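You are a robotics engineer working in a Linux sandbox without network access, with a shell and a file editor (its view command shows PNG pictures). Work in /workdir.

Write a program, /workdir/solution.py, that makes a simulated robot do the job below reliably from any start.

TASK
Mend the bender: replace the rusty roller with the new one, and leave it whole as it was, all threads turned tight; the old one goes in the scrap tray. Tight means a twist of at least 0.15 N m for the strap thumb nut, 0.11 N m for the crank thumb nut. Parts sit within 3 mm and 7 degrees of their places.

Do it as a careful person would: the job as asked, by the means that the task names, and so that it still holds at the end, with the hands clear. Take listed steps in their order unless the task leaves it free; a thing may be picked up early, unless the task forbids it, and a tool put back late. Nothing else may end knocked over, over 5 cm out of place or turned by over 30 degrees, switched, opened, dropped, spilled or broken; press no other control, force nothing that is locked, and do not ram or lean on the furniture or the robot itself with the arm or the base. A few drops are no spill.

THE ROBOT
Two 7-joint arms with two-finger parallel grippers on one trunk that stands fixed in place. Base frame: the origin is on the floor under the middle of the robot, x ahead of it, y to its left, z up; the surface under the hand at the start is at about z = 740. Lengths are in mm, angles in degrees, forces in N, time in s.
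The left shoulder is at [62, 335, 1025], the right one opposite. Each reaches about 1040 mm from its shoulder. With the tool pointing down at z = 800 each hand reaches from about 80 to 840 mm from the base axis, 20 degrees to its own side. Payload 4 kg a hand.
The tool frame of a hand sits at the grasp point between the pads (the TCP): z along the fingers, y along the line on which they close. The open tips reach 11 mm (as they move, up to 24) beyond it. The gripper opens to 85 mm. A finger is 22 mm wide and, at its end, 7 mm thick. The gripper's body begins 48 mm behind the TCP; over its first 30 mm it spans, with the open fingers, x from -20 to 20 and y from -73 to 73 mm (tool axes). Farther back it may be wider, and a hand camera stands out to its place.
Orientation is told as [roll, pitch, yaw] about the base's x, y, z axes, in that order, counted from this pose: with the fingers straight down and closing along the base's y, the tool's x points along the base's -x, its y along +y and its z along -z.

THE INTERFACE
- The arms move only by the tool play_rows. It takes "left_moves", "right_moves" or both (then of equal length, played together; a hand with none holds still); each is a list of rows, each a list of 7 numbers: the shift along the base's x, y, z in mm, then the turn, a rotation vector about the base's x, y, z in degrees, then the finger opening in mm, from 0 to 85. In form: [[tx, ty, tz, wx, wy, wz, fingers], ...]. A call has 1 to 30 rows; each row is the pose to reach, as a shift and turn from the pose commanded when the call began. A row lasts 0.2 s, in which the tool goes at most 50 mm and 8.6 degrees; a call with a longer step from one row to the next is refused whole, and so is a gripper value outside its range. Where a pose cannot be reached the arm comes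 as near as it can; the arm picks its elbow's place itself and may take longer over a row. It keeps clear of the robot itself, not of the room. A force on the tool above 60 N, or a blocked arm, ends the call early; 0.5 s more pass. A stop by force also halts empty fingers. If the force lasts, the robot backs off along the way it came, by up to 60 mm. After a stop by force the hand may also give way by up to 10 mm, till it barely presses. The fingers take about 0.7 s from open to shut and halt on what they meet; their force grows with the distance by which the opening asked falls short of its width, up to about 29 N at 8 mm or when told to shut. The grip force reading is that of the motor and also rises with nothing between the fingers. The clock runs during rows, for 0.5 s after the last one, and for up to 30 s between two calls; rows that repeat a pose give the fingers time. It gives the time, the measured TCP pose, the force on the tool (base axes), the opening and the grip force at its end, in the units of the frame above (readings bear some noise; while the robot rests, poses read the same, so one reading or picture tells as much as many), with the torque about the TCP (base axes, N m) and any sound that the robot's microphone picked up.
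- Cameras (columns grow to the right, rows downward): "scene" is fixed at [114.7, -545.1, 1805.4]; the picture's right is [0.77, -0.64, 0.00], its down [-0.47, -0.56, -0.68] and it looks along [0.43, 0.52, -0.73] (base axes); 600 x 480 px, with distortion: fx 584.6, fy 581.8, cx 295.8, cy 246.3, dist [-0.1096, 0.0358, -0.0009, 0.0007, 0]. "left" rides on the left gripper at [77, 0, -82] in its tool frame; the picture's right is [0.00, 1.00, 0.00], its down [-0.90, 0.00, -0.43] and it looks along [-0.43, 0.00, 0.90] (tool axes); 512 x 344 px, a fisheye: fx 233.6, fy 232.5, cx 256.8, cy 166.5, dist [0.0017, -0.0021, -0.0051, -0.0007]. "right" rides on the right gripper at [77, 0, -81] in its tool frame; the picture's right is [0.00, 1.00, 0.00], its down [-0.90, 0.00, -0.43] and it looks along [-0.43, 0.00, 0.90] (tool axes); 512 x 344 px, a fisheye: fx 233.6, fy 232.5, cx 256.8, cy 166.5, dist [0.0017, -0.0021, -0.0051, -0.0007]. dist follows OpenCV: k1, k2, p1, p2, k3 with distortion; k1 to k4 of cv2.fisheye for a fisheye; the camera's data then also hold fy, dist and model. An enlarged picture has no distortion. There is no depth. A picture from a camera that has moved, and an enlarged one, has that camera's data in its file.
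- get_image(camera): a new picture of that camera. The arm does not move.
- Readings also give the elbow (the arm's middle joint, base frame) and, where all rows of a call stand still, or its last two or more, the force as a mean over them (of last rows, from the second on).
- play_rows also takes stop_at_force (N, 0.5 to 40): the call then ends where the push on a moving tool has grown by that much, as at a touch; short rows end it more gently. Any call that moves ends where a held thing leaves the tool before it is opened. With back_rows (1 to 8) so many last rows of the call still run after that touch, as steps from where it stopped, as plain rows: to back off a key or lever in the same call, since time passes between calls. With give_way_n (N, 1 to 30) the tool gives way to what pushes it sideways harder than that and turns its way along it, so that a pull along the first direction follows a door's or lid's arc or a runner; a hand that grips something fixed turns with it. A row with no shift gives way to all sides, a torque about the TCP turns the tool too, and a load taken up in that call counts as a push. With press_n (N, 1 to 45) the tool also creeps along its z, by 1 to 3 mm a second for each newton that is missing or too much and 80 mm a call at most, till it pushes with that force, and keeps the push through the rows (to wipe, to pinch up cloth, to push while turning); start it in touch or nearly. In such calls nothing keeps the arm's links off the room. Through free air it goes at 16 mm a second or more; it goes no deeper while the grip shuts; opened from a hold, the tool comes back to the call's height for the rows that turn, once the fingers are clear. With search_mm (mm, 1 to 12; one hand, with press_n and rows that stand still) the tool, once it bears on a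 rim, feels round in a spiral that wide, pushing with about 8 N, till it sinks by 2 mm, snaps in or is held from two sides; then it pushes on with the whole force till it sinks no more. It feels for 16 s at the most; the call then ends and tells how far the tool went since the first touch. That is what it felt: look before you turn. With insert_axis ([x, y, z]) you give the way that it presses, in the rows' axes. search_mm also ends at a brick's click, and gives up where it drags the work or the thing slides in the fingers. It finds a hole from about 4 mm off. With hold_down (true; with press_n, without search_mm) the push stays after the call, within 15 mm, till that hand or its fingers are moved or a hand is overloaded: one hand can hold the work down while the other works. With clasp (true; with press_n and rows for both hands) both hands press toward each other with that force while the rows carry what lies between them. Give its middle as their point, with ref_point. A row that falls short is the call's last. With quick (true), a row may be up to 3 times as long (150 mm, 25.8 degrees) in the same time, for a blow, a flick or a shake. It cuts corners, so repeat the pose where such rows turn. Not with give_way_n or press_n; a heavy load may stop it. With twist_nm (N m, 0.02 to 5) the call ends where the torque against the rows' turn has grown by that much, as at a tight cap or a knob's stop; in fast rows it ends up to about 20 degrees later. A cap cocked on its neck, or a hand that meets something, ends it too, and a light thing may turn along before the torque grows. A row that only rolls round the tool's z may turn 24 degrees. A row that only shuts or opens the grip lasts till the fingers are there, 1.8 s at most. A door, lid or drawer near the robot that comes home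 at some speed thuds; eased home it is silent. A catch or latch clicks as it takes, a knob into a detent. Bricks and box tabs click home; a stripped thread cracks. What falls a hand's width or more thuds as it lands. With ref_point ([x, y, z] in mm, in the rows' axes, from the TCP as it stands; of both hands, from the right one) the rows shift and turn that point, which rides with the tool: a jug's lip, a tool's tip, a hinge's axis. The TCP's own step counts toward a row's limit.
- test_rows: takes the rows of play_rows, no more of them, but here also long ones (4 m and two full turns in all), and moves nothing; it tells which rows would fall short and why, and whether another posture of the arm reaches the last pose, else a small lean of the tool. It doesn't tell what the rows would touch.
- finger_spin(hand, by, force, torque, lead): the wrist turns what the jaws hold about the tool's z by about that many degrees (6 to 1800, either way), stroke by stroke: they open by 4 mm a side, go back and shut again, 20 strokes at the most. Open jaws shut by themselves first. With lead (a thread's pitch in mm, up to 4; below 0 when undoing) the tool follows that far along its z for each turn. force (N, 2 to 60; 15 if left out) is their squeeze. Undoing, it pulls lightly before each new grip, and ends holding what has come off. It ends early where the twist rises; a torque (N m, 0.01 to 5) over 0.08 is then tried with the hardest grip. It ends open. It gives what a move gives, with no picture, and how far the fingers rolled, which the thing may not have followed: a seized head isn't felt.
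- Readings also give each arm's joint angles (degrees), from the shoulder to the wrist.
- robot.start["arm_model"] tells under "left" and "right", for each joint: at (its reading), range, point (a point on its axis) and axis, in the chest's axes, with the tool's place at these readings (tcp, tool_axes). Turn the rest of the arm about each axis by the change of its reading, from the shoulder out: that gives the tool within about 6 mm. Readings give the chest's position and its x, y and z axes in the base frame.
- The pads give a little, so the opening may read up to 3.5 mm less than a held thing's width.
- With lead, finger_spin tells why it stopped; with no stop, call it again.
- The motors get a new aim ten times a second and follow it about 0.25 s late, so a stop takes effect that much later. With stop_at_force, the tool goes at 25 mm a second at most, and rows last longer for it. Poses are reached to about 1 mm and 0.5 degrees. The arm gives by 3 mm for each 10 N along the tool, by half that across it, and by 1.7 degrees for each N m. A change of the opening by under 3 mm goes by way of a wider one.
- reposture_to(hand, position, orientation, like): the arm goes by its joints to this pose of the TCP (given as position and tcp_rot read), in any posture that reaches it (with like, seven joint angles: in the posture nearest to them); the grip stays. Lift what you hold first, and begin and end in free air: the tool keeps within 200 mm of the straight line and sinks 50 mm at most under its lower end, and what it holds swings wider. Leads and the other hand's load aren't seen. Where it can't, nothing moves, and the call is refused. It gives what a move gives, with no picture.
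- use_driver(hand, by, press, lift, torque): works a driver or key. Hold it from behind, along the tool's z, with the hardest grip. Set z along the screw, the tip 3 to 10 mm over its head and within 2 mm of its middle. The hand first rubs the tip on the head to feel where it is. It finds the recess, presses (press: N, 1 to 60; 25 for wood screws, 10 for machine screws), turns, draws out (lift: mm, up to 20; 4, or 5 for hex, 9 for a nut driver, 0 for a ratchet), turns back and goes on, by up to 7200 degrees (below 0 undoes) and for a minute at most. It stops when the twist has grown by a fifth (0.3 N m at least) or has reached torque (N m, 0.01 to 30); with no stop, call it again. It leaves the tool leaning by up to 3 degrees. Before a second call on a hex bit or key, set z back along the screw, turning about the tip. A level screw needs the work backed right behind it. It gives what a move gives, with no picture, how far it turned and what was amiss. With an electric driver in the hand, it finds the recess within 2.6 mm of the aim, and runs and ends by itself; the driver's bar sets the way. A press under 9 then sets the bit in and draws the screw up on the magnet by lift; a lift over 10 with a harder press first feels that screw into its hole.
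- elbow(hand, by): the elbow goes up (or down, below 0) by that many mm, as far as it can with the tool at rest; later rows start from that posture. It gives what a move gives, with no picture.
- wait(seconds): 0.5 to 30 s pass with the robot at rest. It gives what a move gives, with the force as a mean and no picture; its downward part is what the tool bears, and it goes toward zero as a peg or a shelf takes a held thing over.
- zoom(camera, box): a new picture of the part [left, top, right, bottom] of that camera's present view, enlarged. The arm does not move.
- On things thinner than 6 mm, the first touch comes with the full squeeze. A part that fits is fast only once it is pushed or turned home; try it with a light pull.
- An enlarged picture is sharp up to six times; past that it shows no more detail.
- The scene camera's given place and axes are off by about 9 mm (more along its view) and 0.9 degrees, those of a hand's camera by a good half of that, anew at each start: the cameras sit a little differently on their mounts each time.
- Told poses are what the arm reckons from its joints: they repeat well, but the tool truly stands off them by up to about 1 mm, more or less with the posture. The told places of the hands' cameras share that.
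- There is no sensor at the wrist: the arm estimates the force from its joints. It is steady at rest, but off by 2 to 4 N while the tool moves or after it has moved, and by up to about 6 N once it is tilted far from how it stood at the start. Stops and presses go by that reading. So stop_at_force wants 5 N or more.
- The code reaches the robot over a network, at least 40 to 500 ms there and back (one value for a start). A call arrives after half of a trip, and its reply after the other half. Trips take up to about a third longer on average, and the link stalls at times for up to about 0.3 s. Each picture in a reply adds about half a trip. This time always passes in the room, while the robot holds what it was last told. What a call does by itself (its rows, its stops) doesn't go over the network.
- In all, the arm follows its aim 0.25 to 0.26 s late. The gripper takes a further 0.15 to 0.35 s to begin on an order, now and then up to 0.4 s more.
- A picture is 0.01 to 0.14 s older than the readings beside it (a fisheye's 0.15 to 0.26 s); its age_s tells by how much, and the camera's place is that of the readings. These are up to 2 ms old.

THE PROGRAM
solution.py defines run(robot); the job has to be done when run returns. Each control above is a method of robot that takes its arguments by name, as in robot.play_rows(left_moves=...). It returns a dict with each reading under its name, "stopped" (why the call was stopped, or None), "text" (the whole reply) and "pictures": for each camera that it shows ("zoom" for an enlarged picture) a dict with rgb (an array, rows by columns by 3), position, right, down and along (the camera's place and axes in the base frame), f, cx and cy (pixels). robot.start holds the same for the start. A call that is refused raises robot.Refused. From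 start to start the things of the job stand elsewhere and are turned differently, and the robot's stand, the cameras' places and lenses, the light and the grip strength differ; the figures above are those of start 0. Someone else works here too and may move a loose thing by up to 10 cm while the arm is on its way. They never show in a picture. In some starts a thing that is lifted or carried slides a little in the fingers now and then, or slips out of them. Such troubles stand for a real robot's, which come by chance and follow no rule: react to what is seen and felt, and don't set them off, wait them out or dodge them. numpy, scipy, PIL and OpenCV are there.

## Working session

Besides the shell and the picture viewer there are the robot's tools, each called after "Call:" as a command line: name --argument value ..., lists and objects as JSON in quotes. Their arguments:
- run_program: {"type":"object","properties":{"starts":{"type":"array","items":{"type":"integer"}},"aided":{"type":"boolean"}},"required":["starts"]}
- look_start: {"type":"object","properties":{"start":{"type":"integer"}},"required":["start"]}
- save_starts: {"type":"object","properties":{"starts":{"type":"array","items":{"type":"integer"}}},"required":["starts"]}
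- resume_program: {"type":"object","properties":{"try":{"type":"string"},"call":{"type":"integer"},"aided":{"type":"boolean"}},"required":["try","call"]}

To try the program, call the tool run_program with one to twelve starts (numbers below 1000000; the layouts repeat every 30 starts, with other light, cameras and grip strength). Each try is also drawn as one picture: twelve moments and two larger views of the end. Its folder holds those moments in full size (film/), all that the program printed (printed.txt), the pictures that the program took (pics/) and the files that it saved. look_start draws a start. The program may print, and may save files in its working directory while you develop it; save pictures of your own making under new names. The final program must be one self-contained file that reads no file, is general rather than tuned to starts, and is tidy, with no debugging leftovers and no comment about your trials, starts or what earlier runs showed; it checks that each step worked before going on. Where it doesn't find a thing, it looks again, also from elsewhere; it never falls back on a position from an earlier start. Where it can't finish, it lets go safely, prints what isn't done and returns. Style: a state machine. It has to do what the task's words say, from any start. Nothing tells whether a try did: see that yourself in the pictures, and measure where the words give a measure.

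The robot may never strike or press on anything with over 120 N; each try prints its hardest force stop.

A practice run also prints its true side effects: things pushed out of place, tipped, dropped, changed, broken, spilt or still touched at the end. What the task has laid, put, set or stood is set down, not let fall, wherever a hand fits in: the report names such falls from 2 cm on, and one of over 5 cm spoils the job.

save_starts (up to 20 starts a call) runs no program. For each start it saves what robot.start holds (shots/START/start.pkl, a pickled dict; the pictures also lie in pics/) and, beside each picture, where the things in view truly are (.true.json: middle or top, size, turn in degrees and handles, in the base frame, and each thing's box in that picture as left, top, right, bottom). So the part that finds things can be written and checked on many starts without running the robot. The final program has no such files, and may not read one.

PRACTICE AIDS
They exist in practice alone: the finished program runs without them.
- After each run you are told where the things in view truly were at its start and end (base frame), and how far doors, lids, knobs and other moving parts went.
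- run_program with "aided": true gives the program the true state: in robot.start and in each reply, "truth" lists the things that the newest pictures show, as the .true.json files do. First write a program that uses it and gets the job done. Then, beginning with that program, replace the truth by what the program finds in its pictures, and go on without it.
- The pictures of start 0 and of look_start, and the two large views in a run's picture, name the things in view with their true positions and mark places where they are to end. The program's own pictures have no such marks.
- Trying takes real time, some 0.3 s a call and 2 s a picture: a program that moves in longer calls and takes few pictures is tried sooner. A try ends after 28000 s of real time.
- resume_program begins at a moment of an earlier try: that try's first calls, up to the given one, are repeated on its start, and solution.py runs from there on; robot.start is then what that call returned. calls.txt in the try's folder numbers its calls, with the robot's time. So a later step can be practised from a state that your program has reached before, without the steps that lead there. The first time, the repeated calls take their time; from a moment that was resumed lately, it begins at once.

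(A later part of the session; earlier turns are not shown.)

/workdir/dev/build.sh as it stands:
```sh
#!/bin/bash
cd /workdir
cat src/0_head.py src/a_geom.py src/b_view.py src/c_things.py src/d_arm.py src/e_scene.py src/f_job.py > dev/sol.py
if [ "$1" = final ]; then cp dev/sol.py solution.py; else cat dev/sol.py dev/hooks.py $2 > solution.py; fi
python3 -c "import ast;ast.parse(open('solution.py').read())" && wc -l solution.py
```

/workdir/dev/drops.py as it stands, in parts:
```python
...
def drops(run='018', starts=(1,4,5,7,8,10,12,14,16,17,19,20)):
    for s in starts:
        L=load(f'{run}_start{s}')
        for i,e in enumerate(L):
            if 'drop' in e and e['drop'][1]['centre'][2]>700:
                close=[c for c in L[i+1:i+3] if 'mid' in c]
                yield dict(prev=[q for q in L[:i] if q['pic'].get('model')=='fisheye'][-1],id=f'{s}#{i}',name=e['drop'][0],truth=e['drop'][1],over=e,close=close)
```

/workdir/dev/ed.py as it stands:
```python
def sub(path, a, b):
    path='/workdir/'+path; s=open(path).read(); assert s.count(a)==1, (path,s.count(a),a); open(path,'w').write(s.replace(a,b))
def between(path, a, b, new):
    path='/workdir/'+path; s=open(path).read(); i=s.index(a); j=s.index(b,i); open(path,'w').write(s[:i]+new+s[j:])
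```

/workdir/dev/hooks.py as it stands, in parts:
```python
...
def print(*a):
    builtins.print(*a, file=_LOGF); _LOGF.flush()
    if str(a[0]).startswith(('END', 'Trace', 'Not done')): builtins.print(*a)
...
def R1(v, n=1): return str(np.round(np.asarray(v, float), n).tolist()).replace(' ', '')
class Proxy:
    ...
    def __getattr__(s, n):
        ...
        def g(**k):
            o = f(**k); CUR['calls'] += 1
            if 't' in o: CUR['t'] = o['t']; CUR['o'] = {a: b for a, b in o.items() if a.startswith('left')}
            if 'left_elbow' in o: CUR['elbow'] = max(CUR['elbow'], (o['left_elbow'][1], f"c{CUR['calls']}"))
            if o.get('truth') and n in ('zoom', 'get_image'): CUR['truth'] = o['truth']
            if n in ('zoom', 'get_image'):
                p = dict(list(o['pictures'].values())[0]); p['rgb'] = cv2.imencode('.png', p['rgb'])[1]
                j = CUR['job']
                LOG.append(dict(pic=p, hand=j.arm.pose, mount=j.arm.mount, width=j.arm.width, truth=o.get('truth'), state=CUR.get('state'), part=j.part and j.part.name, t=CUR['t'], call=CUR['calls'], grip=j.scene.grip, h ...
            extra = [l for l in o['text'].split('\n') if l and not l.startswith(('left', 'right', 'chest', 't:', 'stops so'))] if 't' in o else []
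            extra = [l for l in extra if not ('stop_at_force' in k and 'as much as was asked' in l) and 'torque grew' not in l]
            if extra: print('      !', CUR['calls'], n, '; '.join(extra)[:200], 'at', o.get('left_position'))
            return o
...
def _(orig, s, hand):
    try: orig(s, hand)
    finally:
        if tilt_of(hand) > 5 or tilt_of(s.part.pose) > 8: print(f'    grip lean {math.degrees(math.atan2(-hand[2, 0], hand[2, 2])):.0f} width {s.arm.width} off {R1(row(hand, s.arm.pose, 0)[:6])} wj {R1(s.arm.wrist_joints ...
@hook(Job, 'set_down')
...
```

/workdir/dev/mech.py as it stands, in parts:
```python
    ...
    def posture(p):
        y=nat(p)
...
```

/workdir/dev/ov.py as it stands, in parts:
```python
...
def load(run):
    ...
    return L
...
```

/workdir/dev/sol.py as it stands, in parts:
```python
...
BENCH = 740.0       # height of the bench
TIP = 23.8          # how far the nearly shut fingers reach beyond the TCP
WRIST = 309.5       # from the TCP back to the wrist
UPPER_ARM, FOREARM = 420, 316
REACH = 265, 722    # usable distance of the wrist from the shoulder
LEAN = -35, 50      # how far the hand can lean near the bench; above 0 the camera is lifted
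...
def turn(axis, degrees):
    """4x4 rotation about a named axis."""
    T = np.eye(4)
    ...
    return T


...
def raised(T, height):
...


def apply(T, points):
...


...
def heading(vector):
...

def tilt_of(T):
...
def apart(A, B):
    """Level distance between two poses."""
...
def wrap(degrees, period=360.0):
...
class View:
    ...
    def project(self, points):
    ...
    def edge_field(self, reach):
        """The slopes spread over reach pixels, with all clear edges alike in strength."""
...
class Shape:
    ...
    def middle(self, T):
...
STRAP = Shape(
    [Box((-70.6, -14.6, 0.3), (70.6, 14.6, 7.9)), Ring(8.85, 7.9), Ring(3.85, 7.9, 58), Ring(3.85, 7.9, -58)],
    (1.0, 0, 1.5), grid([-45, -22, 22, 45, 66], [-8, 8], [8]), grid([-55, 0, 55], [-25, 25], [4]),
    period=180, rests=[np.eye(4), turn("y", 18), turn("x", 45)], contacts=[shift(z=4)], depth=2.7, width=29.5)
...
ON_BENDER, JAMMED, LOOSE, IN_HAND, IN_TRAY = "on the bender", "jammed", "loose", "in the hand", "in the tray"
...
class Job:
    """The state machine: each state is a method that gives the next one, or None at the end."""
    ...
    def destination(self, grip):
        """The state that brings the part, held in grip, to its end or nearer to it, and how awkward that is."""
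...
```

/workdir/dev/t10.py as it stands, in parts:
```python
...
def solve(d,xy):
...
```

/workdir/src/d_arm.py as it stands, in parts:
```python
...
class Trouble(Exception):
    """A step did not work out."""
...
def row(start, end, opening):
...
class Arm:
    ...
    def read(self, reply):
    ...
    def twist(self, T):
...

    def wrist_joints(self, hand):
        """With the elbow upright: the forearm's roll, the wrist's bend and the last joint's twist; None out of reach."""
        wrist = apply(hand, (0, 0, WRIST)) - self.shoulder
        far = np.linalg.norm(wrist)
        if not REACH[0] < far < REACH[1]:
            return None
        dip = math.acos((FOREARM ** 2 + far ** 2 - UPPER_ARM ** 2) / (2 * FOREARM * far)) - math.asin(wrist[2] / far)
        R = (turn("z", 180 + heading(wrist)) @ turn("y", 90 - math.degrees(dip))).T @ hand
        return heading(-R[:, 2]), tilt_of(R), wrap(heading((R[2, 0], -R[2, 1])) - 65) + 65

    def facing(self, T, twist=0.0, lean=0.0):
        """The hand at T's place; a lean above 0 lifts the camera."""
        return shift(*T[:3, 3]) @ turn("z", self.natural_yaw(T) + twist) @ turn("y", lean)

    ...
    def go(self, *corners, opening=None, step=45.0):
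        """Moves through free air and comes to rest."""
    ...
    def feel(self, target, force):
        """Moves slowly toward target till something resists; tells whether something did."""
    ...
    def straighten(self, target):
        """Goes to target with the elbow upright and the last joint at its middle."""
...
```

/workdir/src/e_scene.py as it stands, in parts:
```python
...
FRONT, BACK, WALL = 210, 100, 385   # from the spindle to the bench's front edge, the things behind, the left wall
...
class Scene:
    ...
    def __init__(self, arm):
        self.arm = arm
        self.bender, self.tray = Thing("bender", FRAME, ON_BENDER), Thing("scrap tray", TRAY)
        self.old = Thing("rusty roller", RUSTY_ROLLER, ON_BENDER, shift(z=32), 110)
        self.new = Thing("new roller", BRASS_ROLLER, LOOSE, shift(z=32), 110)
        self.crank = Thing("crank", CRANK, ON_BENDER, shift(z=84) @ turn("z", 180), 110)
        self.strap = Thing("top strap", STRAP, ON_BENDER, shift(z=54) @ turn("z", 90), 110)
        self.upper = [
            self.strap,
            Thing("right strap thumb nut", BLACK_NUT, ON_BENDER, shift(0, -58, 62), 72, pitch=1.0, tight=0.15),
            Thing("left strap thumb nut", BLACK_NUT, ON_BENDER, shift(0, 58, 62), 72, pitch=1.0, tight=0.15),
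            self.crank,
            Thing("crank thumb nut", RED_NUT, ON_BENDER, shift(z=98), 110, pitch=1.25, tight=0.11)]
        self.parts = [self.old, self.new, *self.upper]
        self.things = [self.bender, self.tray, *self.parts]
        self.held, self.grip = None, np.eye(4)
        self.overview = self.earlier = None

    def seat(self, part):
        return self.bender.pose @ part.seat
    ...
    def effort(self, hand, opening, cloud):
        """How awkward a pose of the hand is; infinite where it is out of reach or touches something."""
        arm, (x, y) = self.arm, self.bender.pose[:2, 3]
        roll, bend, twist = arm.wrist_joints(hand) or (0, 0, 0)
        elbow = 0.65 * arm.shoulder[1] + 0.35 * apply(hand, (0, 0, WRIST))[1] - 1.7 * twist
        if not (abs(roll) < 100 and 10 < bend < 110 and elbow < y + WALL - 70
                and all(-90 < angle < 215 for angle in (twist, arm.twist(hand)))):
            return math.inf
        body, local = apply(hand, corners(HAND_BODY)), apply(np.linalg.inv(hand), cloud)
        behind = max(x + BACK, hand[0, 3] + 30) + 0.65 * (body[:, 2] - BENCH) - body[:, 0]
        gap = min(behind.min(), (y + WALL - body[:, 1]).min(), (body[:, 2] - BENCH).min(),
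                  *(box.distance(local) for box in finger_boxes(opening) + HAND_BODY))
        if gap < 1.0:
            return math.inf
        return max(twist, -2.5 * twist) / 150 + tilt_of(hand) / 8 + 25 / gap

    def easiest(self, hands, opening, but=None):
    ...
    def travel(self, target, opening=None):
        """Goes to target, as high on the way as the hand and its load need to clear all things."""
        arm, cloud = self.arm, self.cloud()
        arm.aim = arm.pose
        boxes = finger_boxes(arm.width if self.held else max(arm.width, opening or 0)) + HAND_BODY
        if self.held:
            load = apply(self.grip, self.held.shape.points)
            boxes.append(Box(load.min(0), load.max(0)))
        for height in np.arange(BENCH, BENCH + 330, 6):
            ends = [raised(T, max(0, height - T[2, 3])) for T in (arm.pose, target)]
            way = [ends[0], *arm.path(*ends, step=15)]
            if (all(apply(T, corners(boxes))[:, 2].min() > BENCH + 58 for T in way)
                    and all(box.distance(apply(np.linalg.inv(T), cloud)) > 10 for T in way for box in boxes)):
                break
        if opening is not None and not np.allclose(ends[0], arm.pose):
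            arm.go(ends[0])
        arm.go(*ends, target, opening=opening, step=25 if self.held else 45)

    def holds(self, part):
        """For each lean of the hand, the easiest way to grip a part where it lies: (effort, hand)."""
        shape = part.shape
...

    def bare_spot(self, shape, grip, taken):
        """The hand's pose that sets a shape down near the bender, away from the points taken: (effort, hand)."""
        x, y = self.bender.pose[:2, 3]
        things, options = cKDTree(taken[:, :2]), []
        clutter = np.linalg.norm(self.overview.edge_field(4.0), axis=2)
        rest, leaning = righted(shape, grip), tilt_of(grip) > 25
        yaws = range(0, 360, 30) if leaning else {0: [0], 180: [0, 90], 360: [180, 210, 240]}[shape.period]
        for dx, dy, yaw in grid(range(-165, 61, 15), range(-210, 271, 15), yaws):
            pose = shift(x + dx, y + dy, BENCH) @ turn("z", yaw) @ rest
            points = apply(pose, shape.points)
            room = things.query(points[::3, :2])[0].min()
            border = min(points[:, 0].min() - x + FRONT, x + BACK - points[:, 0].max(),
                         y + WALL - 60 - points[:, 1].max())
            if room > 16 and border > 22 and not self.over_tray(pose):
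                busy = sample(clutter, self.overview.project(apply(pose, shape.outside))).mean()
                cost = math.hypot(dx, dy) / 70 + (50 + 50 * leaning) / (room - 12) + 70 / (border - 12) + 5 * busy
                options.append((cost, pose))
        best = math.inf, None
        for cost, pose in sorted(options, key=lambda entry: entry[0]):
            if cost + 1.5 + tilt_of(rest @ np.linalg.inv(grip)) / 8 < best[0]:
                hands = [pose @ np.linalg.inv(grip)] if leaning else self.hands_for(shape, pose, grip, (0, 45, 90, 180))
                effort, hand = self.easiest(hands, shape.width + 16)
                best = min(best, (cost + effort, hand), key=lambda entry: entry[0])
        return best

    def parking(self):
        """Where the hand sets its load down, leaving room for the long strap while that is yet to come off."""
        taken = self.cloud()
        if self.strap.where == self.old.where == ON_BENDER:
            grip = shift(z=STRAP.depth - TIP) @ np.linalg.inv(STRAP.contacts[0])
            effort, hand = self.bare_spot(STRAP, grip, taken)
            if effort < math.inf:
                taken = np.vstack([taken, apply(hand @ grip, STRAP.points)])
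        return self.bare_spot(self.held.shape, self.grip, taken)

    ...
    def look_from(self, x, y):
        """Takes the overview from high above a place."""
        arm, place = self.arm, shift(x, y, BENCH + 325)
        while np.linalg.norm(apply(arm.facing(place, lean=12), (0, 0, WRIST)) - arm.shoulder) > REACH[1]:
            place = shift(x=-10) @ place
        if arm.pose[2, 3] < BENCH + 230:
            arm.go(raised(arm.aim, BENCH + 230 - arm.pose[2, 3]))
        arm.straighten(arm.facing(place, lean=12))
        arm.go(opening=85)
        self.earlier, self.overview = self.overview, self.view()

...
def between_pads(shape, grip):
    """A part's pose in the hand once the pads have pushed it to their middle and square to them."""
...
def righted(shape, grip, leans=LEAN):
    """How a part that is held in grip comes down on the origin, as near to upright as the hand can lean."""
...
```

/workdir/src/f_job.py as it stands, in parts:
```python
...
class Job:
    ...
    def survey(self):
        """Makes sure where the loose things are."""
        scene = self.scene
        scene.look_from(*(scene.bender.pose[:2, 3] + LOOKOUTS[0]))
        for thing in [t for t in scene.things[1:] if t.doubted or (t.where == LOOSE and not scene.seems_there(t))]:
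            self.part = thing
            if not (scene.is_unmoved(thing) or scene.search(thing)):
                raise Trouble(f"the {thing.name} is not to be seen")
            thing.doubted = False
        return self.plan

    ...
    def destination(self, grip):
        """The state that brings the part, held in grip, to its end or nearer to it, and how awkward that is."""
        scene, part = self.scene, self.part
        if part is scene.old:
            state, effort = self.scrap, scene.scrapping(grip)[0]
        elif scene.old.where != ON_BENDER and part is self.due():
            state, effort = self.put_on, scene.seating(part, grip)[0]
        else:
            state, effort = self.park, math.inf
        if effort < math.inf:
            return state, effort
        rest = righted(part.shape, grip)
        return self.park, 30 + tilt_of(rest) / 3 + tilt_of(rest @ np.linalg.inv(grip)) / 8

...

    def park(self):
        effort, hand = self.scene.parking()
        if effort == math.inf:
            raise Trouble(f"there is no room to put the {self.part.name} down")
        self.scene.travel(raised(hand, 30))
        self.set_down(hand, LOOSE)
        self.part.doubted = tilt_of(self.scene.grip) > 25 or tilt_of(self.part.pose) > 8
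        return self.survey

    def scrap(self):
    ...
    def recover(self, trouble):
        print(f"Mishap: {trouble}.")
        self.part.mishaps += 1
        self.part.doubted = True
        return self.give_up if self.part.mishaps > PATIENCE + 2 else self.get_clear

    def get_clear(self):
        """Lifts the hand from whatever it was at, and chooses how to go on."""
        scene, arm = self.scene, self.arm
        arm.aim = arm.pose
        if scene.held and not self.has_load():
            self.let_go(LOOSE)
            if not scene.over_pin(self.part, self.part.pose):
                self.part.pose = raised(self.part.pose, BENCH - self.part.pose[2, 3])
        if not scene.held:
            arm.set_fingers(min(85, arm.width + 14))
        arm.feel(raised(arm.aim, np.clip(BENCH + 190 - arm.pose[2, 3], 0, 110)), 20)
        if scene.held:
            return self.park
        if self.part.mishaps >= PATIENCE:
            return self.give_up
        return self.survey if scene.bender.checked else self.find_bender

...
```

```bash
cd /workdir && grep -c DROP runs/018*/log.txt | tr '\n' ' '; echo; ls -la --time-style=full-iso runs/018_start1 runs/019_start1 dev/src_v1 | head -40; for s in 12 14 4; do echo == $s; grep -v '  ! ' runs/018_start$s/log.txt | grep -B8 -A6 -m1 Mishap | cut -c1-160; done
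```

```text
runs/018_start1/log.txt:7 runs/018_start10/log.txt:7 runs/018_start12/log.txt:1 runs/018_start14/log.txt:5 runs/018_start16/log.txt:7 runs/018_start17/log.txt:7 runs/018_start19/log.txt:7 runs/018_start20/log.txt:7 runs/018_start4/log.txt:5 runs/018_start5/log.txt:7 runs/018_start7/log.txt:7 runs/018_start8/log.txt:7 
dev/src_v1:
total 84
drwxr-xr-x 2 agent agent  4096 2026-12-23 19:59:48.532785204 +0000 .
drwxr-xr-x 3 agent agent  4096 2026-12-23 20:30:00.143414090 +0000 ..
-rw-r--r-- 1 agent agent  1225 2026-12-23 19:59:48.532448884 +0000 0_head.py
-rw-r--r-- 1 agent agent  6349 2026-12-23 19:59:48.532183274 +0000 a_geom.py
-rw-r--r-- 1 agent agent 10283 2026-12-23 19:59:48.532352624 +0000 b_view.py
-rw-r--r-- 1 agent agent  4636 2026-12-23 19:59:48.532537984 +0000 c_things.py
-rw-r--r-- 1 agent agent  6297 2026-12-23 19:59:48.532632114 +0000 d_arm.py
-rw-r--r-- 1 agent agent 14919 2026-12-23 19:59:48.532785204 +0000 e_scene.py
-rw-r--r-- 1 agent agent 19225 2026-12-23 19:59:48.532884434 +0000 f_job.py

runs/018_start1:
total 14800
drwxr-xr-x  4 agent agent     4096 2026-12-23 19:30:18.559283186 +0000 .
drwxr-xr-x 61 agent agent     4096 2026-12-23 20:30:40.315415558 +0000 ..
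-rw-r--r--  1 agent agent     5192 1970-01-01 00:00:00.000000000 +0000 calls.txt
drwxr-xr-x  2 agent agent     4096 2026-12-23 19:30:18.535283185 +0000 film
-rw-r--r--  1 agent agent  1375918 1970-01-01 00:00:00.000000000 +0000 film.png
-rw-r--r--  1 agent agent 13670499 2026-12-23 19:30:01.487282562 +0000 log.pkl
-rw-r--r--  1 agent agent     3792 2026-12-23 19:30:01.479282562 +0000 log.txt
drwxr-xr-x  2 agent agent     4096 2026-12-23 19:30:01.463341042 +0000 pics
-rw-r--r--  1 agent agent       61 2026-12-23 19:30:01.479282562 +0000 printed.txt
-rw-r--r--  1 agent agent    71145 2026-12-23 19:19:14.554927480 +0000 solution.py

runs/019_start1:
total 1364
drwxr-xr-x  4 agent agent    4096 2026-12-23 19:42:55.967310869 +0000 .
drwxr-xr-x 61 agent agent    4096 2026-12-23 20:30:40.315415558 +0000 ..
-rw-r--r--  1 agent agent    3853 1970-01-01 00:00:00.000000000 +0000 calls.txt
drwxr-xr-x  2 agent agent    4096 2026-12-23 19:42:55.959310869 +0000 film
-rw-r--r--  1 agent agent 1365787 1970-01-01 00:00:00.000000000 +0000 film.png
drwxr-xr-x  2 agent agent    4096 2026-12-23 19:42:40.685060039 +0000 pics
-rw-r--r--  1 agent agent    1784 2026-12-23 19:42:40.691310310 +0000 printed.txt
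-rw-r--r--  1 agent agent     436 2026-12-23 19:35:21.503247326 +0000 solution.py
== 12
58s c28 unscrew crank thumb nut
    pull True rise/F 6.3 1.2
150s c53 lift crank thumb nut
152s c54 drop crank thumb nut
DROP crank thumb  step 22 at 8 h 123 -> [-0.0,-0.0,113.0] tilt 0 #10
172s c63 survey crank thumb nut
180s c66 take crank
    see#14 crank met 0.47 at [541.7,160.0,824.0] yaw -177.4 tilt 0 err [-3.7,-0.4,1.0] dyaw -0.4 tilt 3
Mishap: the crank is not where it was.
182s c68 get_clear crank
185s c70 survey crank
187s c73 take crank
    see#16 crank met 0.46 at [540.7,160.0,824.0] yaw -177.2 tilt 0 err [-4.8,-0.5,1.0] dyaw -0.2 tilt 3
Mishap: the crank is not where it was.
189s c75 get_clear crank
== 14
    pull True rise/F 6.3 -2.6
436s c153 lift right strap thumb nut
436s c154 drop right strap thumb nut
DROP right strap  step 45 at 20 h 88 -> [-161.0,62.0,12.0] tilt 90 #24
457s c163 survey right strap thumb nut
466s c167 take top strap
    see#28 top strap met 0.89 at [545.8,209.3,794.0] yaw 90.3 tilt 0 err [-0.2,-0.7,0.1] dyaw 0.3 tilt 0
    see#29 top strap met 0.80 at [546.4,209.3,794.0] yaw 90.1 tilt 0 err [0.4,-0.7,0.1] dyaw 0.1 tilt 0
Mishap: the fingers met something above the top strap.
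479s c175 get_clear top strap
488s c178 survey top strap
497s c182 take top strap
    see#31 top strap met 0.87 at [545.1,209.3,794.0] yaw 90.2 tilt 0 err [0.1,-0.7,0.1] dyaw 0.2 tilt 0
    see#32 top strap met 0.79 at [545.6,209.6,794.0] yaw 90.0 tilt 0 err [0.6,-0.4,0.1] dyaw -0.0 tilt 0
Mishap: the fingers met something above the top strap.
== 4
    see#28 top strap met 0.99 at [545.2,160.2,794.0] yaw 90.3 tilt 0 err [-0.8,0.2,0.1] dyaw 0.3 tilt 0
    see#29 top strap met 0.91 at [545.3,160.6,794.0] yaw 90.0 tilt 0 err [-0.7,0.6,0.1] dyaw -0.0 tilt 0
458s c177 lift top strap
461s c178 drop top strap
DROP top strap    step 45 at 29 h 119 -> [1.0,-0.0,58.0] tilt 0 #30
477s c187 survey top strap
485s c191 take rusty roller
    see#34 rusty roller met 0.57 at [545.4,159.9,772.0] yaw 0.3 tilt 0 err [-0.4,-0.1,-0.7] tilt 0
Mishap: the rusty roller is not where it was.
487s c193 get_clear rusty roller
489s c195 survey rusty roller
492s c199 take rusty roller
    see#36 rusty roller met 0.59 at [545.2,160.0,772.0] yaw 0.3 tilt 0 err [-0.6,0.0,-0.7] tilt 0
Mishap: the rusty roller is not where it was.
494s c201 get_clear rusty roller
```

```bash
cd /workdir && grep 'leant' runs/*/log.txt | grep -v 020_start10 | cut -c1-330 | head; sed -n 125,133p runs/020_start16/calls.txt; cat dev/drops.py | head -60; cat dev/t10.py | head -50; cat dev/ed.py
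```

```text
runs/020_start16/log.txt:      ! 131 reposture_to the left forearm leant on something, up to 17 N; stopped (left hand): the arm was blocked; the commanded pose is now the measured one at [699.9, 334.6, 1088.3]
runs/020_start16/log.txt:      ! 522 reposture_to the left forearm leant on something, up to 13 N at [415.5, 259.3, 1065.3]
125 338.2 s zoom
126 349.3 s play_rows
127 349.4 s zoom
128 353.7 s play_rows
129 353.8 s zoom
130 363.5 s play_rows
131 366.9 s reposture_to
132 367.7 s play_rows
133 368.6 s play_rows
exec(open('/workdir/dev/ov.py').read().split("if __name__")[0])
def drops(run='018', starts=(1,4,5,7,8,10,12,14,16,17,19,20)):
    for s in starts:
        L=load(f'{run}_start{s}')
        for i,e in enumerate(L):
            if 'drop' in e and e['drop'][1]['centre'][2]>700:
                close=[c for c in L[i+1:i+3] if 'mid' in c]
                yield dict(prev=[q for q in L[:i] if q['pic'].get('model')=='fisheye'][-1],id=f'{s}#{i}',name=e['drop'][0],truth=e['drop'][1],over=e,close=close)
exec(open('drops.py').read())
class FakeArm: pass
def scene_of(e,name):
    s=Scene(FakeArm())
    for t in s.things: t.pose=e['poses'][t.name]
    return s,[t for t in s.things if t.name==name][0]
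def solve(d,xy):
    s,thing=scene_of(d['over'],d['name']); shape=thing.shape
    spots = s.ground(xy + grid(span(24, 2), span(24, 2))); place = shift(*spots[len(spots) // 2])

    P,met=s.best_pose(thing,[getview(x) for x in d['close']],shape.rests,spots)
    return P,met,s.note(thing,P,met)
if __name__=='__main__':
  rng=np.random.default_rng(0)
  for d in sorted(drops(), key=lambda d:(d['name'][-9:],d['truth']['tilt'])):
    t=d['truth']; e=d['over']; b=e['poses']['bender'][:3,3]; c=np.array(t['centre']); sh=SH[d['name']]
    if c[2]-b[2]>50 and np.hypot(*(c-b)[:2])<60: continue
    if len(sys.argv)>1 and sys.argv[1] not in d['name']: continue
    t0=time.time(); P,met,ok=solve(d,c[:2]+rng.uniform(-12,12,2))
    mid=(sh.points.min(0)+sh.points.max(0))/2
    if sh is CRANK: mid=(29.5,0,20)
    if not ok or np.linalg.norm(apply(P,mid)-c)>2.5 or (abs(tilt_of(P)-t['tilt'])>6 and sh is not STRAP) or met<.65 or time.time()-t0>12: print(d['id'],d['name'][:11],t['tilt'],f'-> {tilt_of(P):.0f} met {met:.2f}',np.round(apply(P,mid)-c,1).tolist(),'' if ok else 'NO',round(time.time()-t0))
def sub(path, a, b):
    path='/workdir/'+path; s=open(path).read(); assert s.count(a)==1, (path,s.count(a),a); open(path,'w').write(s.replace(a,b))
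def between(path, a, b, new):
    path='/workdir/'+path; s=open(path).read(); i=s.index(a); j=s.index(b,i); open(path,'w').write(s[:i]+new+s[j:])
```

```bash
cd /workdir && cp -r src dev/src_v2 && python3 - <<'EOF'
exec(open('dev/ed.py').read())
between('src/d_arm.py', "    def wrist_joints(self, hand):", "    def facing(", '''    def posture(self, hand):
        """With the elbow upright: the forearm's roll, the wrist's bend, the last joint's twist and the elbow's y."""
        wrist = apply(hand, (0, 0, WRIST)) - self.shoulder
        far, swing = np.linalg.norm(wrist), heading(wrist)
        if not REACH[0] < far < REACH[1]:
            return (math.inf,) * 4
        dip = math.acos((FOREARM ** 2 + far ** 2 - UPPER_ARM ** 2) / (2 * FOREARM * far)) - math.asin(wrist[2] / far)
        R = (turn("z", 180 + swing) @ turn("y", 90 - math.degrees(dip))).T @ hand
        elbow = self.shoulder[1] + wrist[1] - FOREARM * math.cos(dip) * math.sin(math.radians(swing))
        return heading(-R[:, 2]), tilt_of(R), wrap(heading((R[2, 0], -R[2, 1])) - 65) + 65, elbow

''')
between('src/e_scene.py', "        roll, bend, twist = arm.wrist_joints(hand)", "        body, local =", '''        roll, bend, twist, elbow = arm.posture(hand)
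        if not (abs(roll) < 70 and 12 < bend < 105 and elbow - 1.7 * twist + 0.5 * abs(roll) < y + WALL - 85
                and all(-90 < angle < 215 - 0.8 * tilt_of(hand) for angle in (twist, arm.twist(hand)))):
            return math.inf
''')
sub('src/e_scene.py', "        return max(twist, -2.5 * twist) / 150 + tilt_of(hand) / 8 + 25 / gap\n",
'''        failed = sum(apart(hand, T) < 50 and np.linalg.norm(row(hand, T, 0)[3:]) < 25 for T in self.failures)
        return max(twist, -2.5 * twist) / 150 + abs(roll) / 40 + tilt_of(hand) / 8 + 25 / gap + 2 * failed
''')
sub('src/e_scene.py', "        self.overview = self.earlier = None\n", "        self.overview = self.earlier = None\n        self.failures = []\n")
sub('src/e_scene.py', "        arm.go(*ends, target, opening=opening, step=25 if self.held else 45)\n",
'''        arm.go(*ends, target, opening=opening, step=25 if self.held else 45)
        if np.abs(row(target, arm.pose, 0)).max() > 6:
            raise Trouble("the arm fell short")
''')
sub('src/e_scene.py', "    def bare_spot(self, shape, grip, taken):", "    def bare_spot(self, shape, grip, leans, taken):")
sub('src/e_scene.py', "rest, leaning = righted(shape, grip), tilt_of(grip) > 25", "rest, leaning = righted(shape, grip, leans), tilt_of(grip) > 25")
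sub('src/e_scene.py', "    def parking(self):", "    def parking(self, leans):")
sub('src/e_scene.py', "self.bare_spot(STRAP, grip, taken)", "self.bare_spot(STRAP, grip, leans, taken)")
sub('src/e_scene.py', "self.bare_spot(self.held.shape, self.grip, taken)", "self.bare_spot(self.held.shape, self.grip, leans, taken)")
between('src/e_scene.py', "        if arm.pose[2, 3] < BENCH + 230:\n            arm.go(raised", "        self.earlier, self.overview =", '''        hand = arm.facing(place, lean=12)
        arm.go(raised(arm.aim, max(0, BENCH + 230 - arm.pose[2, 3])), hand)
        arm.straighten(hand)
        arm.go(opening=85)
''')
between('src/f_job.py', "    def park(self):", "        self.scene.travel(raised(hand, 30))", '''    def park(self):
        """Sets the load down on the bare bench, as near to upright as it can; after mishaps the hand leans less."""
        for share in (1, 0.6, 0)[self.part.mishaps // 4:]:
            effort, hand = self.scene.parking(share * np.array(LEAN))
            if effort < math.inf:
                break
        else:
            raise Trouble(f"there is no room to put the {self.part.name} down")
''')
sub('src/f_job.py', "30 + tilt_of(rest) / 3 +", "30 + tilt_of(rest) / 2 +")
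sub('src/f_job.py', "        self.part.doubted = True\n        return self.give_up", "        self.part.doubted = True\n        self.scene.failures.append(self.arm.aim)\n        return self.give_up")
sub('src/f_job.py', '''            if scene.held:
                arm.feel(raised(arm.aim, BENCH + TIP - arm.pose[2, 3]), 6)
''', '''            for force in (6, 12) * bool(scene.held):
                arm.feel(raised(arm.aim, BENCH + TIP - arm.pose[2, 3]), force)
''')
sub('src/f_job.py', '''                raise Trouble(f"the {thing.name} is not to be seen")
            thing.doubted''', '''                thing.mishaps += 2
                raise Trouble(f"the {thing.name} is not to be seen")
            thing.doubted''')
s=open('dev/hooks.py').read().replace('s.arm.wrist_joints(hand) or 0','s.arm.posture(hand)').replace("j {R1(CUR[\"o\"][\"left_joint angles\"], 0)}","j {R1(CUR[\"o\"][\"left_joint angles\"], 0)} e {CUR[\"o\"][\"left_elbow\"][1]}")
s=s.replace("extra = [l for l in extra if not ('stop_at_force'", "extra = [l for l in extra if not l.startswith('hardest press') and not ('stop_at_force'")
open('dev/hooks.py','w').write(s)
EOF
dev/build.sh; head -30 dev/ov.py; grep -n 'self.aim = self.pose\|arm.aim = arm.pose' src/*
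```

```text
1648 solution.py
import time,pickle,sys
exec(open('/workdir/dev/sol.py').read())
sys.path.insert(0,'/workdir/dev')
from lg import sheet
SH={'crank':CRANK,'top strap':STRAP,'scrap tray':TRAY,'new roller':BRASS_ROLLER,'rusty roller':RUSTY_ROLLER,'crank thumb nut':RED_NUT,'left strap thumb nut':BLACK_NUT,'right strap thumb nut':BLACK_NUT,'bender':FRAME}
def load(run):
    L=pickle.load(open(f'/workdir/runs/{run}/log.pkl','rb'))
    return L
def getview(e,held=True):
    p=dict(e['pic']); p['rgb']=cv2.imdecode(p['rgb'],1); ih=[(finger_boxes(e['width'],1.0),e['hand'])]
    if held and e['held'] and not ('fit' in e and e['fit'][0]==e['held']): ih.append((SH[e['held']].solids,e['hand']@e['grip']))
    return View(p,e['hand'],e['mount'],ih)
def others(e,name): return [(SH[n].solids,T) for n,T in e['poses'].items() if T is not None and n!=name and n!=e['held']]
def overlay(e,pose=None,name=None,k=3,crop=True,solids=None):
    v=getview(e); im=cv2.resize(v.rgb,None,fx=k,fy=k,interpolation=cv2.INTER_CUBIC)
    if 'fit' not in e and pose is None: return v.rgb
    name=name or e['fit'][0]; T=e['fit'][2] if pose is None else pose
    p,t=outline(solids or SH[name].solids,T,v.eye,1.0,others(e,name)+list(v.in_hand)); u,n=v.normals(apply(T,p),t@T[:3,:3].T)
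    sc=v.scale(T[:3,3]); off,w=v.nearest_edges(u,n,0.5*sc); ok=(np.abs(off)<max(.45*sc,1))*w
    for a,o in zip(u,ok): cv2.circle(im,tuple(int(round(x)) for x in np.clip((a+.5)*k-.5,-9,9999)),2,(0,255,0) if o>.5 else (255,0,255),-1)
    if crop:
        a=np.maximum(u.min(0)*k-30,0).astype(int); b=(u.max(0)*k+30).astype(int); im=im[a[1]:b[1],a[0]:b[0]]
    return im
if __name__=='__main__':
    L=load(sys.argv[1]); H=int(sys.argv[2])
    sheet([(i,overlay(L[abs(int(i))],crop=int(i)>0)) for i in sys.argv[3:]],'/workdir/dev/a.png',H)
src/d_arm.py:25:        self.aim = self.pose
src/d_arm.py:101:        self.aim = self.pose
src/d_arm.py:120:        self.aim = self.pose
src/e_scene.py:72:        arm.aim = arm.pose
src/f_job.py:420:        arm.aim = arm.pose
src/f_job.py:438:            arm.aim = arm.pose
```

```bash
cd /workdir && python3 - <<'EOF'
import pickle,glob,numpy as np
for f in sorted(glob.glob('shots/*/start.pkl'),key=lambda s:int(s.split('/')[1])):
    s=pickle.load(open(f,'rb')); print(f.split('/')[1], np.round(s['left_position']).tolist(), np.round(s['left_tcp_rot']).tolist(), np.round(s['left_joint angles']).tolist(), np.round(s['right_position']).tolist(), np.round(s['chest position']).tolist())
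EOF
```

```text
0 [466.0, 396.0, 1028.0] [-0.0, 0.0, 0.0] [23.0, 18.0, 43.0, 93.0, -13.0, 74.0, -157.0] [374.0, -42.0, 1130.0] [0.0, -0.0, 1025.0]
1 [456.0, 295.0, 1048.0] [0.0, 0.0, 0.0] [-21.0, 16.0, -34.0, 91.0, 9.0, 76.0, 166.0] [449.0, -100.0, 1078.0] [-0.0, 0.0, 1025.0]
2 [458.0, 292.0, 1071.0] [0.0, 0.0, 0.0] [-16.0, 15.0, -28.0, 87.0, 7.0, 80.0, 167.0] [369.0, -72.0, 1131.0] [0.0, -0.0, 1025.0]
3 [462.0, 285.0, 1040.0] [0.0, 0.0, 0.0] [-14.0, 16.0, -26.0, 91.0, 7.0, 75.0, 166.0] [454.0, -75.0, 1051.0] [0.0, 0.0, 1025.0]
4 [482.0, 401.0, 1078.0] [0.0, 0.0, 0.0] [12.0, 17.0, 30.0, 82.0, -8.0, 83.0, -162.0] [375.0, -31.0, 1093.0] [0.0, -0.0, 1025.0]
5 [458.0, 293.0, 1070.0] [0.0, 0.0, 0.0] [-18.0, 15.0, -31.0, 87.0, 8.0, 80.0, 167.0] [450.0, -96.0, 1060.0] [0.0, -0.0, 1025.0]
6 [463.0, 284.0, 1065.0] [0.0, 0.0, 0.0] [-3.0, 14.0, -12.0, 87.0, 3.0, 79.0, 171.0] [438.0, -140.0, 1124.0] [0.0, 0.0, 1025.0]
7 [477.0, 408.0, 1086.0] [0.0, -0.0, 0.0] [25.0, 19.0, 51.0, 82.0, -14.0, 85.0, -155.0] [453.0, -73.0, 1115.0] [-0.0, 0.0, 1025.0]
8 [453.0, 434.0, 1079.0] [0.0, 0.0, 0.0] [7.0, 14.0, 28.0, 86.0, -6.0, 82.0, -158.0] [374.0, -39.0, 1103.0] [0.0, -0.0, 1025.0]
9 [439.0, 447.0, 1062.0] [0.0, 0.0, 0.0] [1.0, 12.0, 24.0, 90.0, -5.0, 78.0, -157.0] [376.0, -28.0, 1114.0] [0.0, -0.0, 1025.0]
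10 [409.0, 439.0, 1135.0] [0.0, -0.0, 0.0] [7.0, 7.0, 29.0, 84.0, -3.0, 90.0, -158.0] [376.0, 7.0, 1043.0] [0.0, 0.0, 1025.0]
11 [445.0, 312.0, 1112.0] [0.0, -0.0, 0.0] [60.0, 24.0, 87.0, 85.0, -24.0, 93.0, -155.0] [448.0, -101.0, 1037.0] [0.0, 0.0, 1025.0]
12 [380.0, 259.0, 1125.0] [0.0, 0.0, 0.0] [-23.0, 4.0, -38.0, 89.0, 2.0, 88.0, 165.0] [375.0, -36.0, 1061.0] [0.0, 0.0, 1025.0]
13 [458.0, 292.0, 1101.0] [0.0, 0.0, 0.0] [-33.0, 19.0, -55.0, 82.0, 16.0, 87.0, 159.0] [439.0, -137.0, 1113.0] [-0.0, -0.0, 1025.0]
14 [449.0, 438.0, 1031.0] [0.0, -0.0, 0.0] [26.0, 19.0, 56.0, 94.0, -16.0, 75.0, -147.0] [376.0, -7.0, 1080.0] [0.0, 0.0, 1025.0]
15 [510.0, 329.0, 1090.0] [0.0, 0.0, -0.0] [35.0, 24.0, 56.0, 76.0, -20.0, 89.0, -161.0] [429.0, -167.0, 1069.0] [-0.0, -0.0, 1025.0]
16 [384.0, 253.0, 1113.0] [0.0, 0.0, 0.0] [-42.0, 8.0, -63.0, 90.0, 7.0, 86.0, 159.0] [374.0, -41.0, 1093.0] [0.0, -0.0, 1025.0]
17 [378.0, 262.0, 1135.0] [0.0, 0.0, 0.0] [5.0, 2.0, -7.0, 89.0, 0.0, 90.0, 168.0] [449.0, -98.0, 1072.0] [0.0, -0.0, 1025.0]
18 [387.0, 248.0, 1126.0] [0.0, 0.0, -0.0] [-8.0, 4.0, -24.0, 88.0, 2.0, 88.0, 164.0] [441.0, -131.0, 1116.0] [0.0, 0.0, 1025.0]
19 [523.0, 374.0, 1096.0] [0.0, -0.0, 0.0] [27.0, 26.0, 55.0, 73.0, -21.0, 91.0, -156.0] [454.0, -68.0, 1027.0] [0.0, 0.0, 1025.0]
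20 [446.0, 310.0, 1080.0] [0.0, 0.0, 0.0] [45.0, 13.0, 54.0, 90.0, -11.0, 82.0, -170.0] [442.0, -126.0, 1089.0] [-0.0, -0.0, 1025.0]
21 [441.0, 317.0, 1118.0] [0.0, 0.0, 0.0] [47.0, 12.0, 57.0, 84.0, -10.0, 89.0, -170.0] [446.0, -110.0, 1086.0] [-0.0, -0.0, 1025.0]
22 [453.0, 302.0, 1081.0] [0.0, -0.0, 0.0] [-27.0, 15.0, -41.0, 86.0, 10.0, 82.0, 165.0] [375.0, -26.0, 1053.0] [-0.0, 0.0, 1025.0]
23 [443.0, 315.0, 1098.0] [0.0, 0.0, 0.0] [-48.0, 24.0, -74.0, 85.0, 23.0, 89.0, 154.0] [454.0, -74.0, 1061.0] [0.0, -0.0, 1025.0]
24 [499.0, 379.0, 1097.0] [0.0, 0.0, -0.0] [29.0, 23.0, 56.0, 77.0, -18.0, 90.0, -156.0] [448.0, -105.0, 1040.0] [-0.0, -0.0, 1025.0]
25 [480.0, 405.0, 1065.0] [0.0, 0.0, 0.0] [32.0, 23.0, 64.0, 86.0, -21.0, 84.0, -148.0] [454.0, -69.0, 1074.0] [0.0, -0.0, 1025.0]
26 [471.0, 270.0, 1056.0] [-0.0, 0.0, 0.0] [-28.0, 22.0, -52.0, 86.0, 18.0, 80.0, 155.0] [434.0, -153.0, 1072.0] [0.0, -0.0, 1025.0]
27 [418.0, 191.0, 1128.0] [0.0, 0.0, 0.0] [4.0, 11.0, -22.0, 80.0, 4.0, 90.0, 155.0] [431.0, -160.0, 1119.0] [0.0, -0.0, 1025.0]
28 [493.0, 389.0, 1052.0] [0.0, -0.0, 0.0] [31.0, 24.0, 59.0, 85.0, -20.0, 82.0, -152.0] [368.0, -75.0, 1133.0] [-0.0, 0.0, 1025.0]
29 [455.0, 451.0, 1061.0] [-0.0, -0.0, 0.0] [28.0, 22.0, 66.0, 88.0, -20.0, 83.0, -141.0] [454.0, -72.0, 1074.0] [0.0, 0.0, 1025.0]
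```

```bash
cd /workdir && python3 - <<'EOF'
exec(open('dev/ed.py').read())
between('src/e_scene.py', "        hand = arm.facing(place, lean=12)\n", "        self.earlier, self.overview =", '''        hand, clear = arm.facing(place, lean=12), raised(arm.aim, max(0, BENCH + 230 - arm.pose[2, 3]))
        arm.go(clear, hand if self.overview else clear, opening=85)
        arm.straighten(hand)
''')
EOF
sed -n '/def look_from/,/def refine/p' src/e_scene.py; dev/build.sh
cat > dev/t11.py <<'EOF'
# cache true poses of dropped parts (as perceived)
exec(open('t10.py').read().split("if __name__")[0])
out=[]
for d in drops():
    t=d['truth']; e=d['over']; b=e['poses']['bender'][:3,3]; c=np.array(t['centre'])
    if c[2]-b[2]>50 and np.hypot(*(c-b)[:2])<60 and t['tilt']<10: continue
    if not d['close']: continue
    P,met,ok=solve(d,c[:2])
    out.append(dict(id=d['id'],name=d['name'],P=P,ok=ok,truth=t,poses=e['poses']))
pickle.dump(out,open('dropposes.pkl','wb')); print(len(out))
EOF
cd dev && time python3 t11.py
```

```text
    def look_from(self, x, y):
        """Takes the overview from high above a place."""
        arm, place = self.arm, shift(x, y, BENCH + 325)
        while np.linalg.norm(apply(arm.facing(place, lean=12), (0, 0, WRIST)) - arm.shoulder) > REACH[1]:
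            place = shift(x=-10) @ place
        hand, clear = arm.facing(place, lean=12), raised(arm.aim, max(0, BENCH + 230 - arm.pose[2, 3]))
        arm.go(clear, hand if self.overview else clear, opening=85)
        arm.straighten(hand)
        self.earlier, self.overview = self.overview, self.view()

    def refine(self, thing, guess, views, half, rise=0):
1647 solution.py
59
real	8m33.819s
user	7m55.842s
sys	0m22.845s
```

```bash
cd /workdir && python3 - <<'EOF'
exec(open('dev/ed.py').read())
sub('src/e_scene.py', "        arm.go(clear, hand if self.overview else clear, opening=85)\n        arm.straighten(hand)\n", "        arm.go(clear, hand if self.overview else clear)\n        arm.straighten(hand)\n        arm.go(opening=85)\n")
EOF
dev/build.sh
cat > dev/t12.py <<'EOF'
exec(open('/workdir/dev/ov.py').read().split("if __name__")[0])
st=pickle.load(open('/workdir/shots/0/start.pkl','rb'))
class R: start=st
def mk(d):
    j=Job(R); s=j.scene
    for t in s.things:
        t.pose=d['poses'][t.name]
        if t.seat is not None and t.pose is not None: t.where=ON_BENDER if apart(t.pose,d['poses']['bender']@t.seat)<3 and t.pose[2,3]>760 else LOOSE
    p=[t for t in s.things if t.name==d['name']][0]; p.pose=d['P']; p.where=LOOSE; j.part=p
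    return j,s,p
def lean(h): return round(math.degrees(math.atan2(-h[2,0],h[2,2])))
if __name__=='__main__':
  for d in sorted(pickle.load(open('/workdir/dev/dropposes.pkl','rb')),key=lambda d:d['name'][-9:]):
    if not d['ok']: continue
    j,s,p=mk(d); t0=time.time(); H=list(s.holds(p)); b=s.bender.pose[:3,3]
    opts=[(e+j.destination(between_pads(p.shape,np.linalg.inv(h)@p.pose))[1],h) for e,h,*_ in H]
    txt='NONE'
    if opts:
        e,h=min(opts,key=lambda o:o[0]); g=between_pads(p.shape,np.linalg.inv(h)@p.pose); s.held,s.grip=p,g
        stt=j.destination(g)[0].__name__; txt=f'{stt} lean {lean(h)} e {e:.0f} {np.round(s.arm.posture(h)).astype(int).tolist()}'
        if stt=='park' and tilt_of(g)>25:
            e2,h2=s.parking(LEAN); txt+=' NO PARK' if h2 is None else f' -> lean {lean(h2)} rest {tilt_of(h2@g):.0f} {np.round(s.arm.posture(h2)).astype(int).tolist()} {time.time()-t0:.0f}s'
    if tilt_of(p.pose)>10 or p.pose[2,3]>750 or not opts: print(d['id'],p.name[-11:],f'{tilt_of(p.pose):.0f}',np.round(p.shape.middle(p.pose)-b).astype(int).tolist(),len(H),txt)
EOF
cd dev && time python3 t12.py
```

```text
1648 solution.pyTraceback (most recent call last):
  File "/workdir/dev/t12.py", line 22, in <module>
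    e2,h2=s.parking(LEAN); txt+=' NO PARK' if h2 is None else f' -> lean {lean(h2)} rest {tilt_of(h2@g):.0f} {np.round(s.arm.posture(h2)).astype(int).tolist()} {time.time()-t0:.0f}s'
          ~~~~~~~~~^^^^^^
  File "<string>", line 856, in parking
  File "<string>", line 830, in bare_spot
AttributeError: 'NoneType' object has no attribute 'edge_field'

real	0m0.541s
user	0m0.634s
sys	0m0.081s
```

```bash
cd /workdir/dev && python3 - <<'EOF'
s=open('t12.py').read()
s=s.replace("def mk(d):\n    j=Job(R); s=j.scene\n","class OV:\n    def edge_field(s,r): return np.zeros((4,4,2))\n    def project(s,p): return np.zeros((len(p),2))\ndef mk(d):\n    j=Job(R); s=j.scene; s.overview=OV()\n")
open('t12.py','w').write(s)
EOF
time python3 t12.py
```

```text
1#16 crank 88 [-115, 63, 13] 2 park lean 50 e 57 [-64, 55, 163, 37] -> lean -35 rest 4 [-19, 92, -24, -2] 1s
4#16 crank 88 [-136, -14, 13] 0 NONE
5#17 crank 88 [-92, -103, 13] 4 park lean 30 e 83 [-48, 42, 129, 57] -> lean 50 rest 68 [-37, 102, 129, -47] 1s
7#16 crank 88 [-120, -62, 13] 0 NONE
19#17 crank 88 [-172, 23, 13] 9 park lean -35 e 45 [-32, 53, -22, 85] -> lean 50 rest 4 [-36, 84, 151, -30] 1s
20#16 crank 88 [-156, -49, 13] 6 park lean 10 e 58 [-10, 14, 24, 159] -> lean -35 rest 43 [-20, 92, -26, 2] 2s
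1#44 new roller 90 [-107, -44, 18] 2 park lean 10 e 60 [-13, 18, 35, 175] -> lean -35 rest 45 [-18, 102, -32, -5] 1s
8#42 new roller 0 [-15, 81, 57] 5 park lean 0 e 32 [0, 56, 124, 312]
10#40 new roller 104 [-136, -34, 14] 2 park lean 0 e 70 [0, 17, 32, 222] -> lean -35 rest 69 [-7, 88, -9, 58] 1s
16#42 new roller 105 [-13, 148, 15] 6 park lean -25 e 57 [54, 31, 54, 380] -> lean 50 rest 30 [-38, 100, 132, -42] 1s
20#42 new roller 105 [-72, 157, 15] 6 park lean -15 e 60 [45, 19, 75, 347] -> lean 50 rest 40 [-38, 99, 132, -41] 1s
1#10 k thumb nut 180 [-51, -191, 8] 8 park lean -35 e 96 [-30, 82, -51, -4] -> lean 50 rest 95 [-37, 97, 136, -47] 2s
4#10 k thumb nut 0 [-30, -82, 40] 5 park lean 0 e 39 [0, 46, 75, 191]
4#20 p thumb nut 90 [-25, -6, 44] 0 NONE
5#10 k thumb nut 180 [-11, -231, 8] 8 park lean -35 e 93 [-29, 89, -52, -22] -> lean 50 rest 95 [-37, 100, 135, -53] 2s
7#24 p thumb nut 49 [11, -154, 14] 5 park lean 0 e 39 [0, 61, 43, 148] -> lean 49 rest 0 [-41, 88, 133, -16] 2s
8#20 p thumb nut 50 [-67, -167, 11] 6 park lean 20 e 39 [-31, 33, 82, 137] -> lean -30 rest 0 [-10, 100, -20, 79] 1s
8#24 p thumb nut 180 [-48, -64, 40] 6 park lean 40 e 112 [-57, 50, 129, 122] -> lean -35 rest 105 [-12, 103, -20, 80] 4s
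10#10 k thumb nut 90 [-82, -210, 15] 9 park lean -35 e 46 [33, 65, 38, 194] -> lean 50 rest 5 [-23, 99, 156, -13] 1s
14#10 k thumb nut 180 [124, 112, 8] 8 park lean -35 e 95 [55, 43, 61, 429] -> lean 50 rest 95 [-6, 97, 174, 388] 3s
14#24 p thumb nut 90 [-161, 61, 12] 9 park lean 0 e 63 [0, 19, -51, 292] -> lean -35 rest 55 [8, 81, 10, 434] 1s
16#10 k thumb nut 180 [-35, -207, 8] 8 park lean -35 e 93 [-30, 86, -54, -9] -> lean 50 rest 95 [-39, 102, 130, -49] 3s
16#20 p thumb nut 50 [-86, 27, 11] 0 NONE
17#10 k thumb nut 180 [-169, -16, 8] 8 park lean -35 e 92 [-9, 78, -11, 86] -> lean 50 rest 95 [-36, 100, 136, -54] 3s
17#18 p thumb nut 0 [-58, 46, 40] 4 park lean 0 e 38 [0, 39, 8, 233]
19#10 k thumb nut 135 [-21, -132, 16] 0 NONE
10#28 top strap 19 [-35, 113, 28] 7 park lean -15 e 36 [25, 36, 56, 380]
16#30 top strap 0 [-91, 13, 4] 0 NONE
20#30 top strap 45 [-19, -44, 45] 0 NONE
5#41 usty roller 105 [92, -71, 15] 0 NONE
7#36 usty roller 105 [148, -98, 15] 4 scrap lean 20 e 12 [-20, 47, 59, 154]
8#36 usty roller 105 [90, -46, 15] 3 scrap lean 0 e 7 [0, 77, 197, 239]
10#34 usty roller 105 [91, -40, 15] 3 scrap lean 10 e 8 [-14, 40, 77, 220]
16#36 usty roller 105 [119, -34, 15] 4 scrap lean 10 e 9 [2, 41, -8, 205]
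real	0m46.118s
user	0m45.433s
sys	0m0.061s
```

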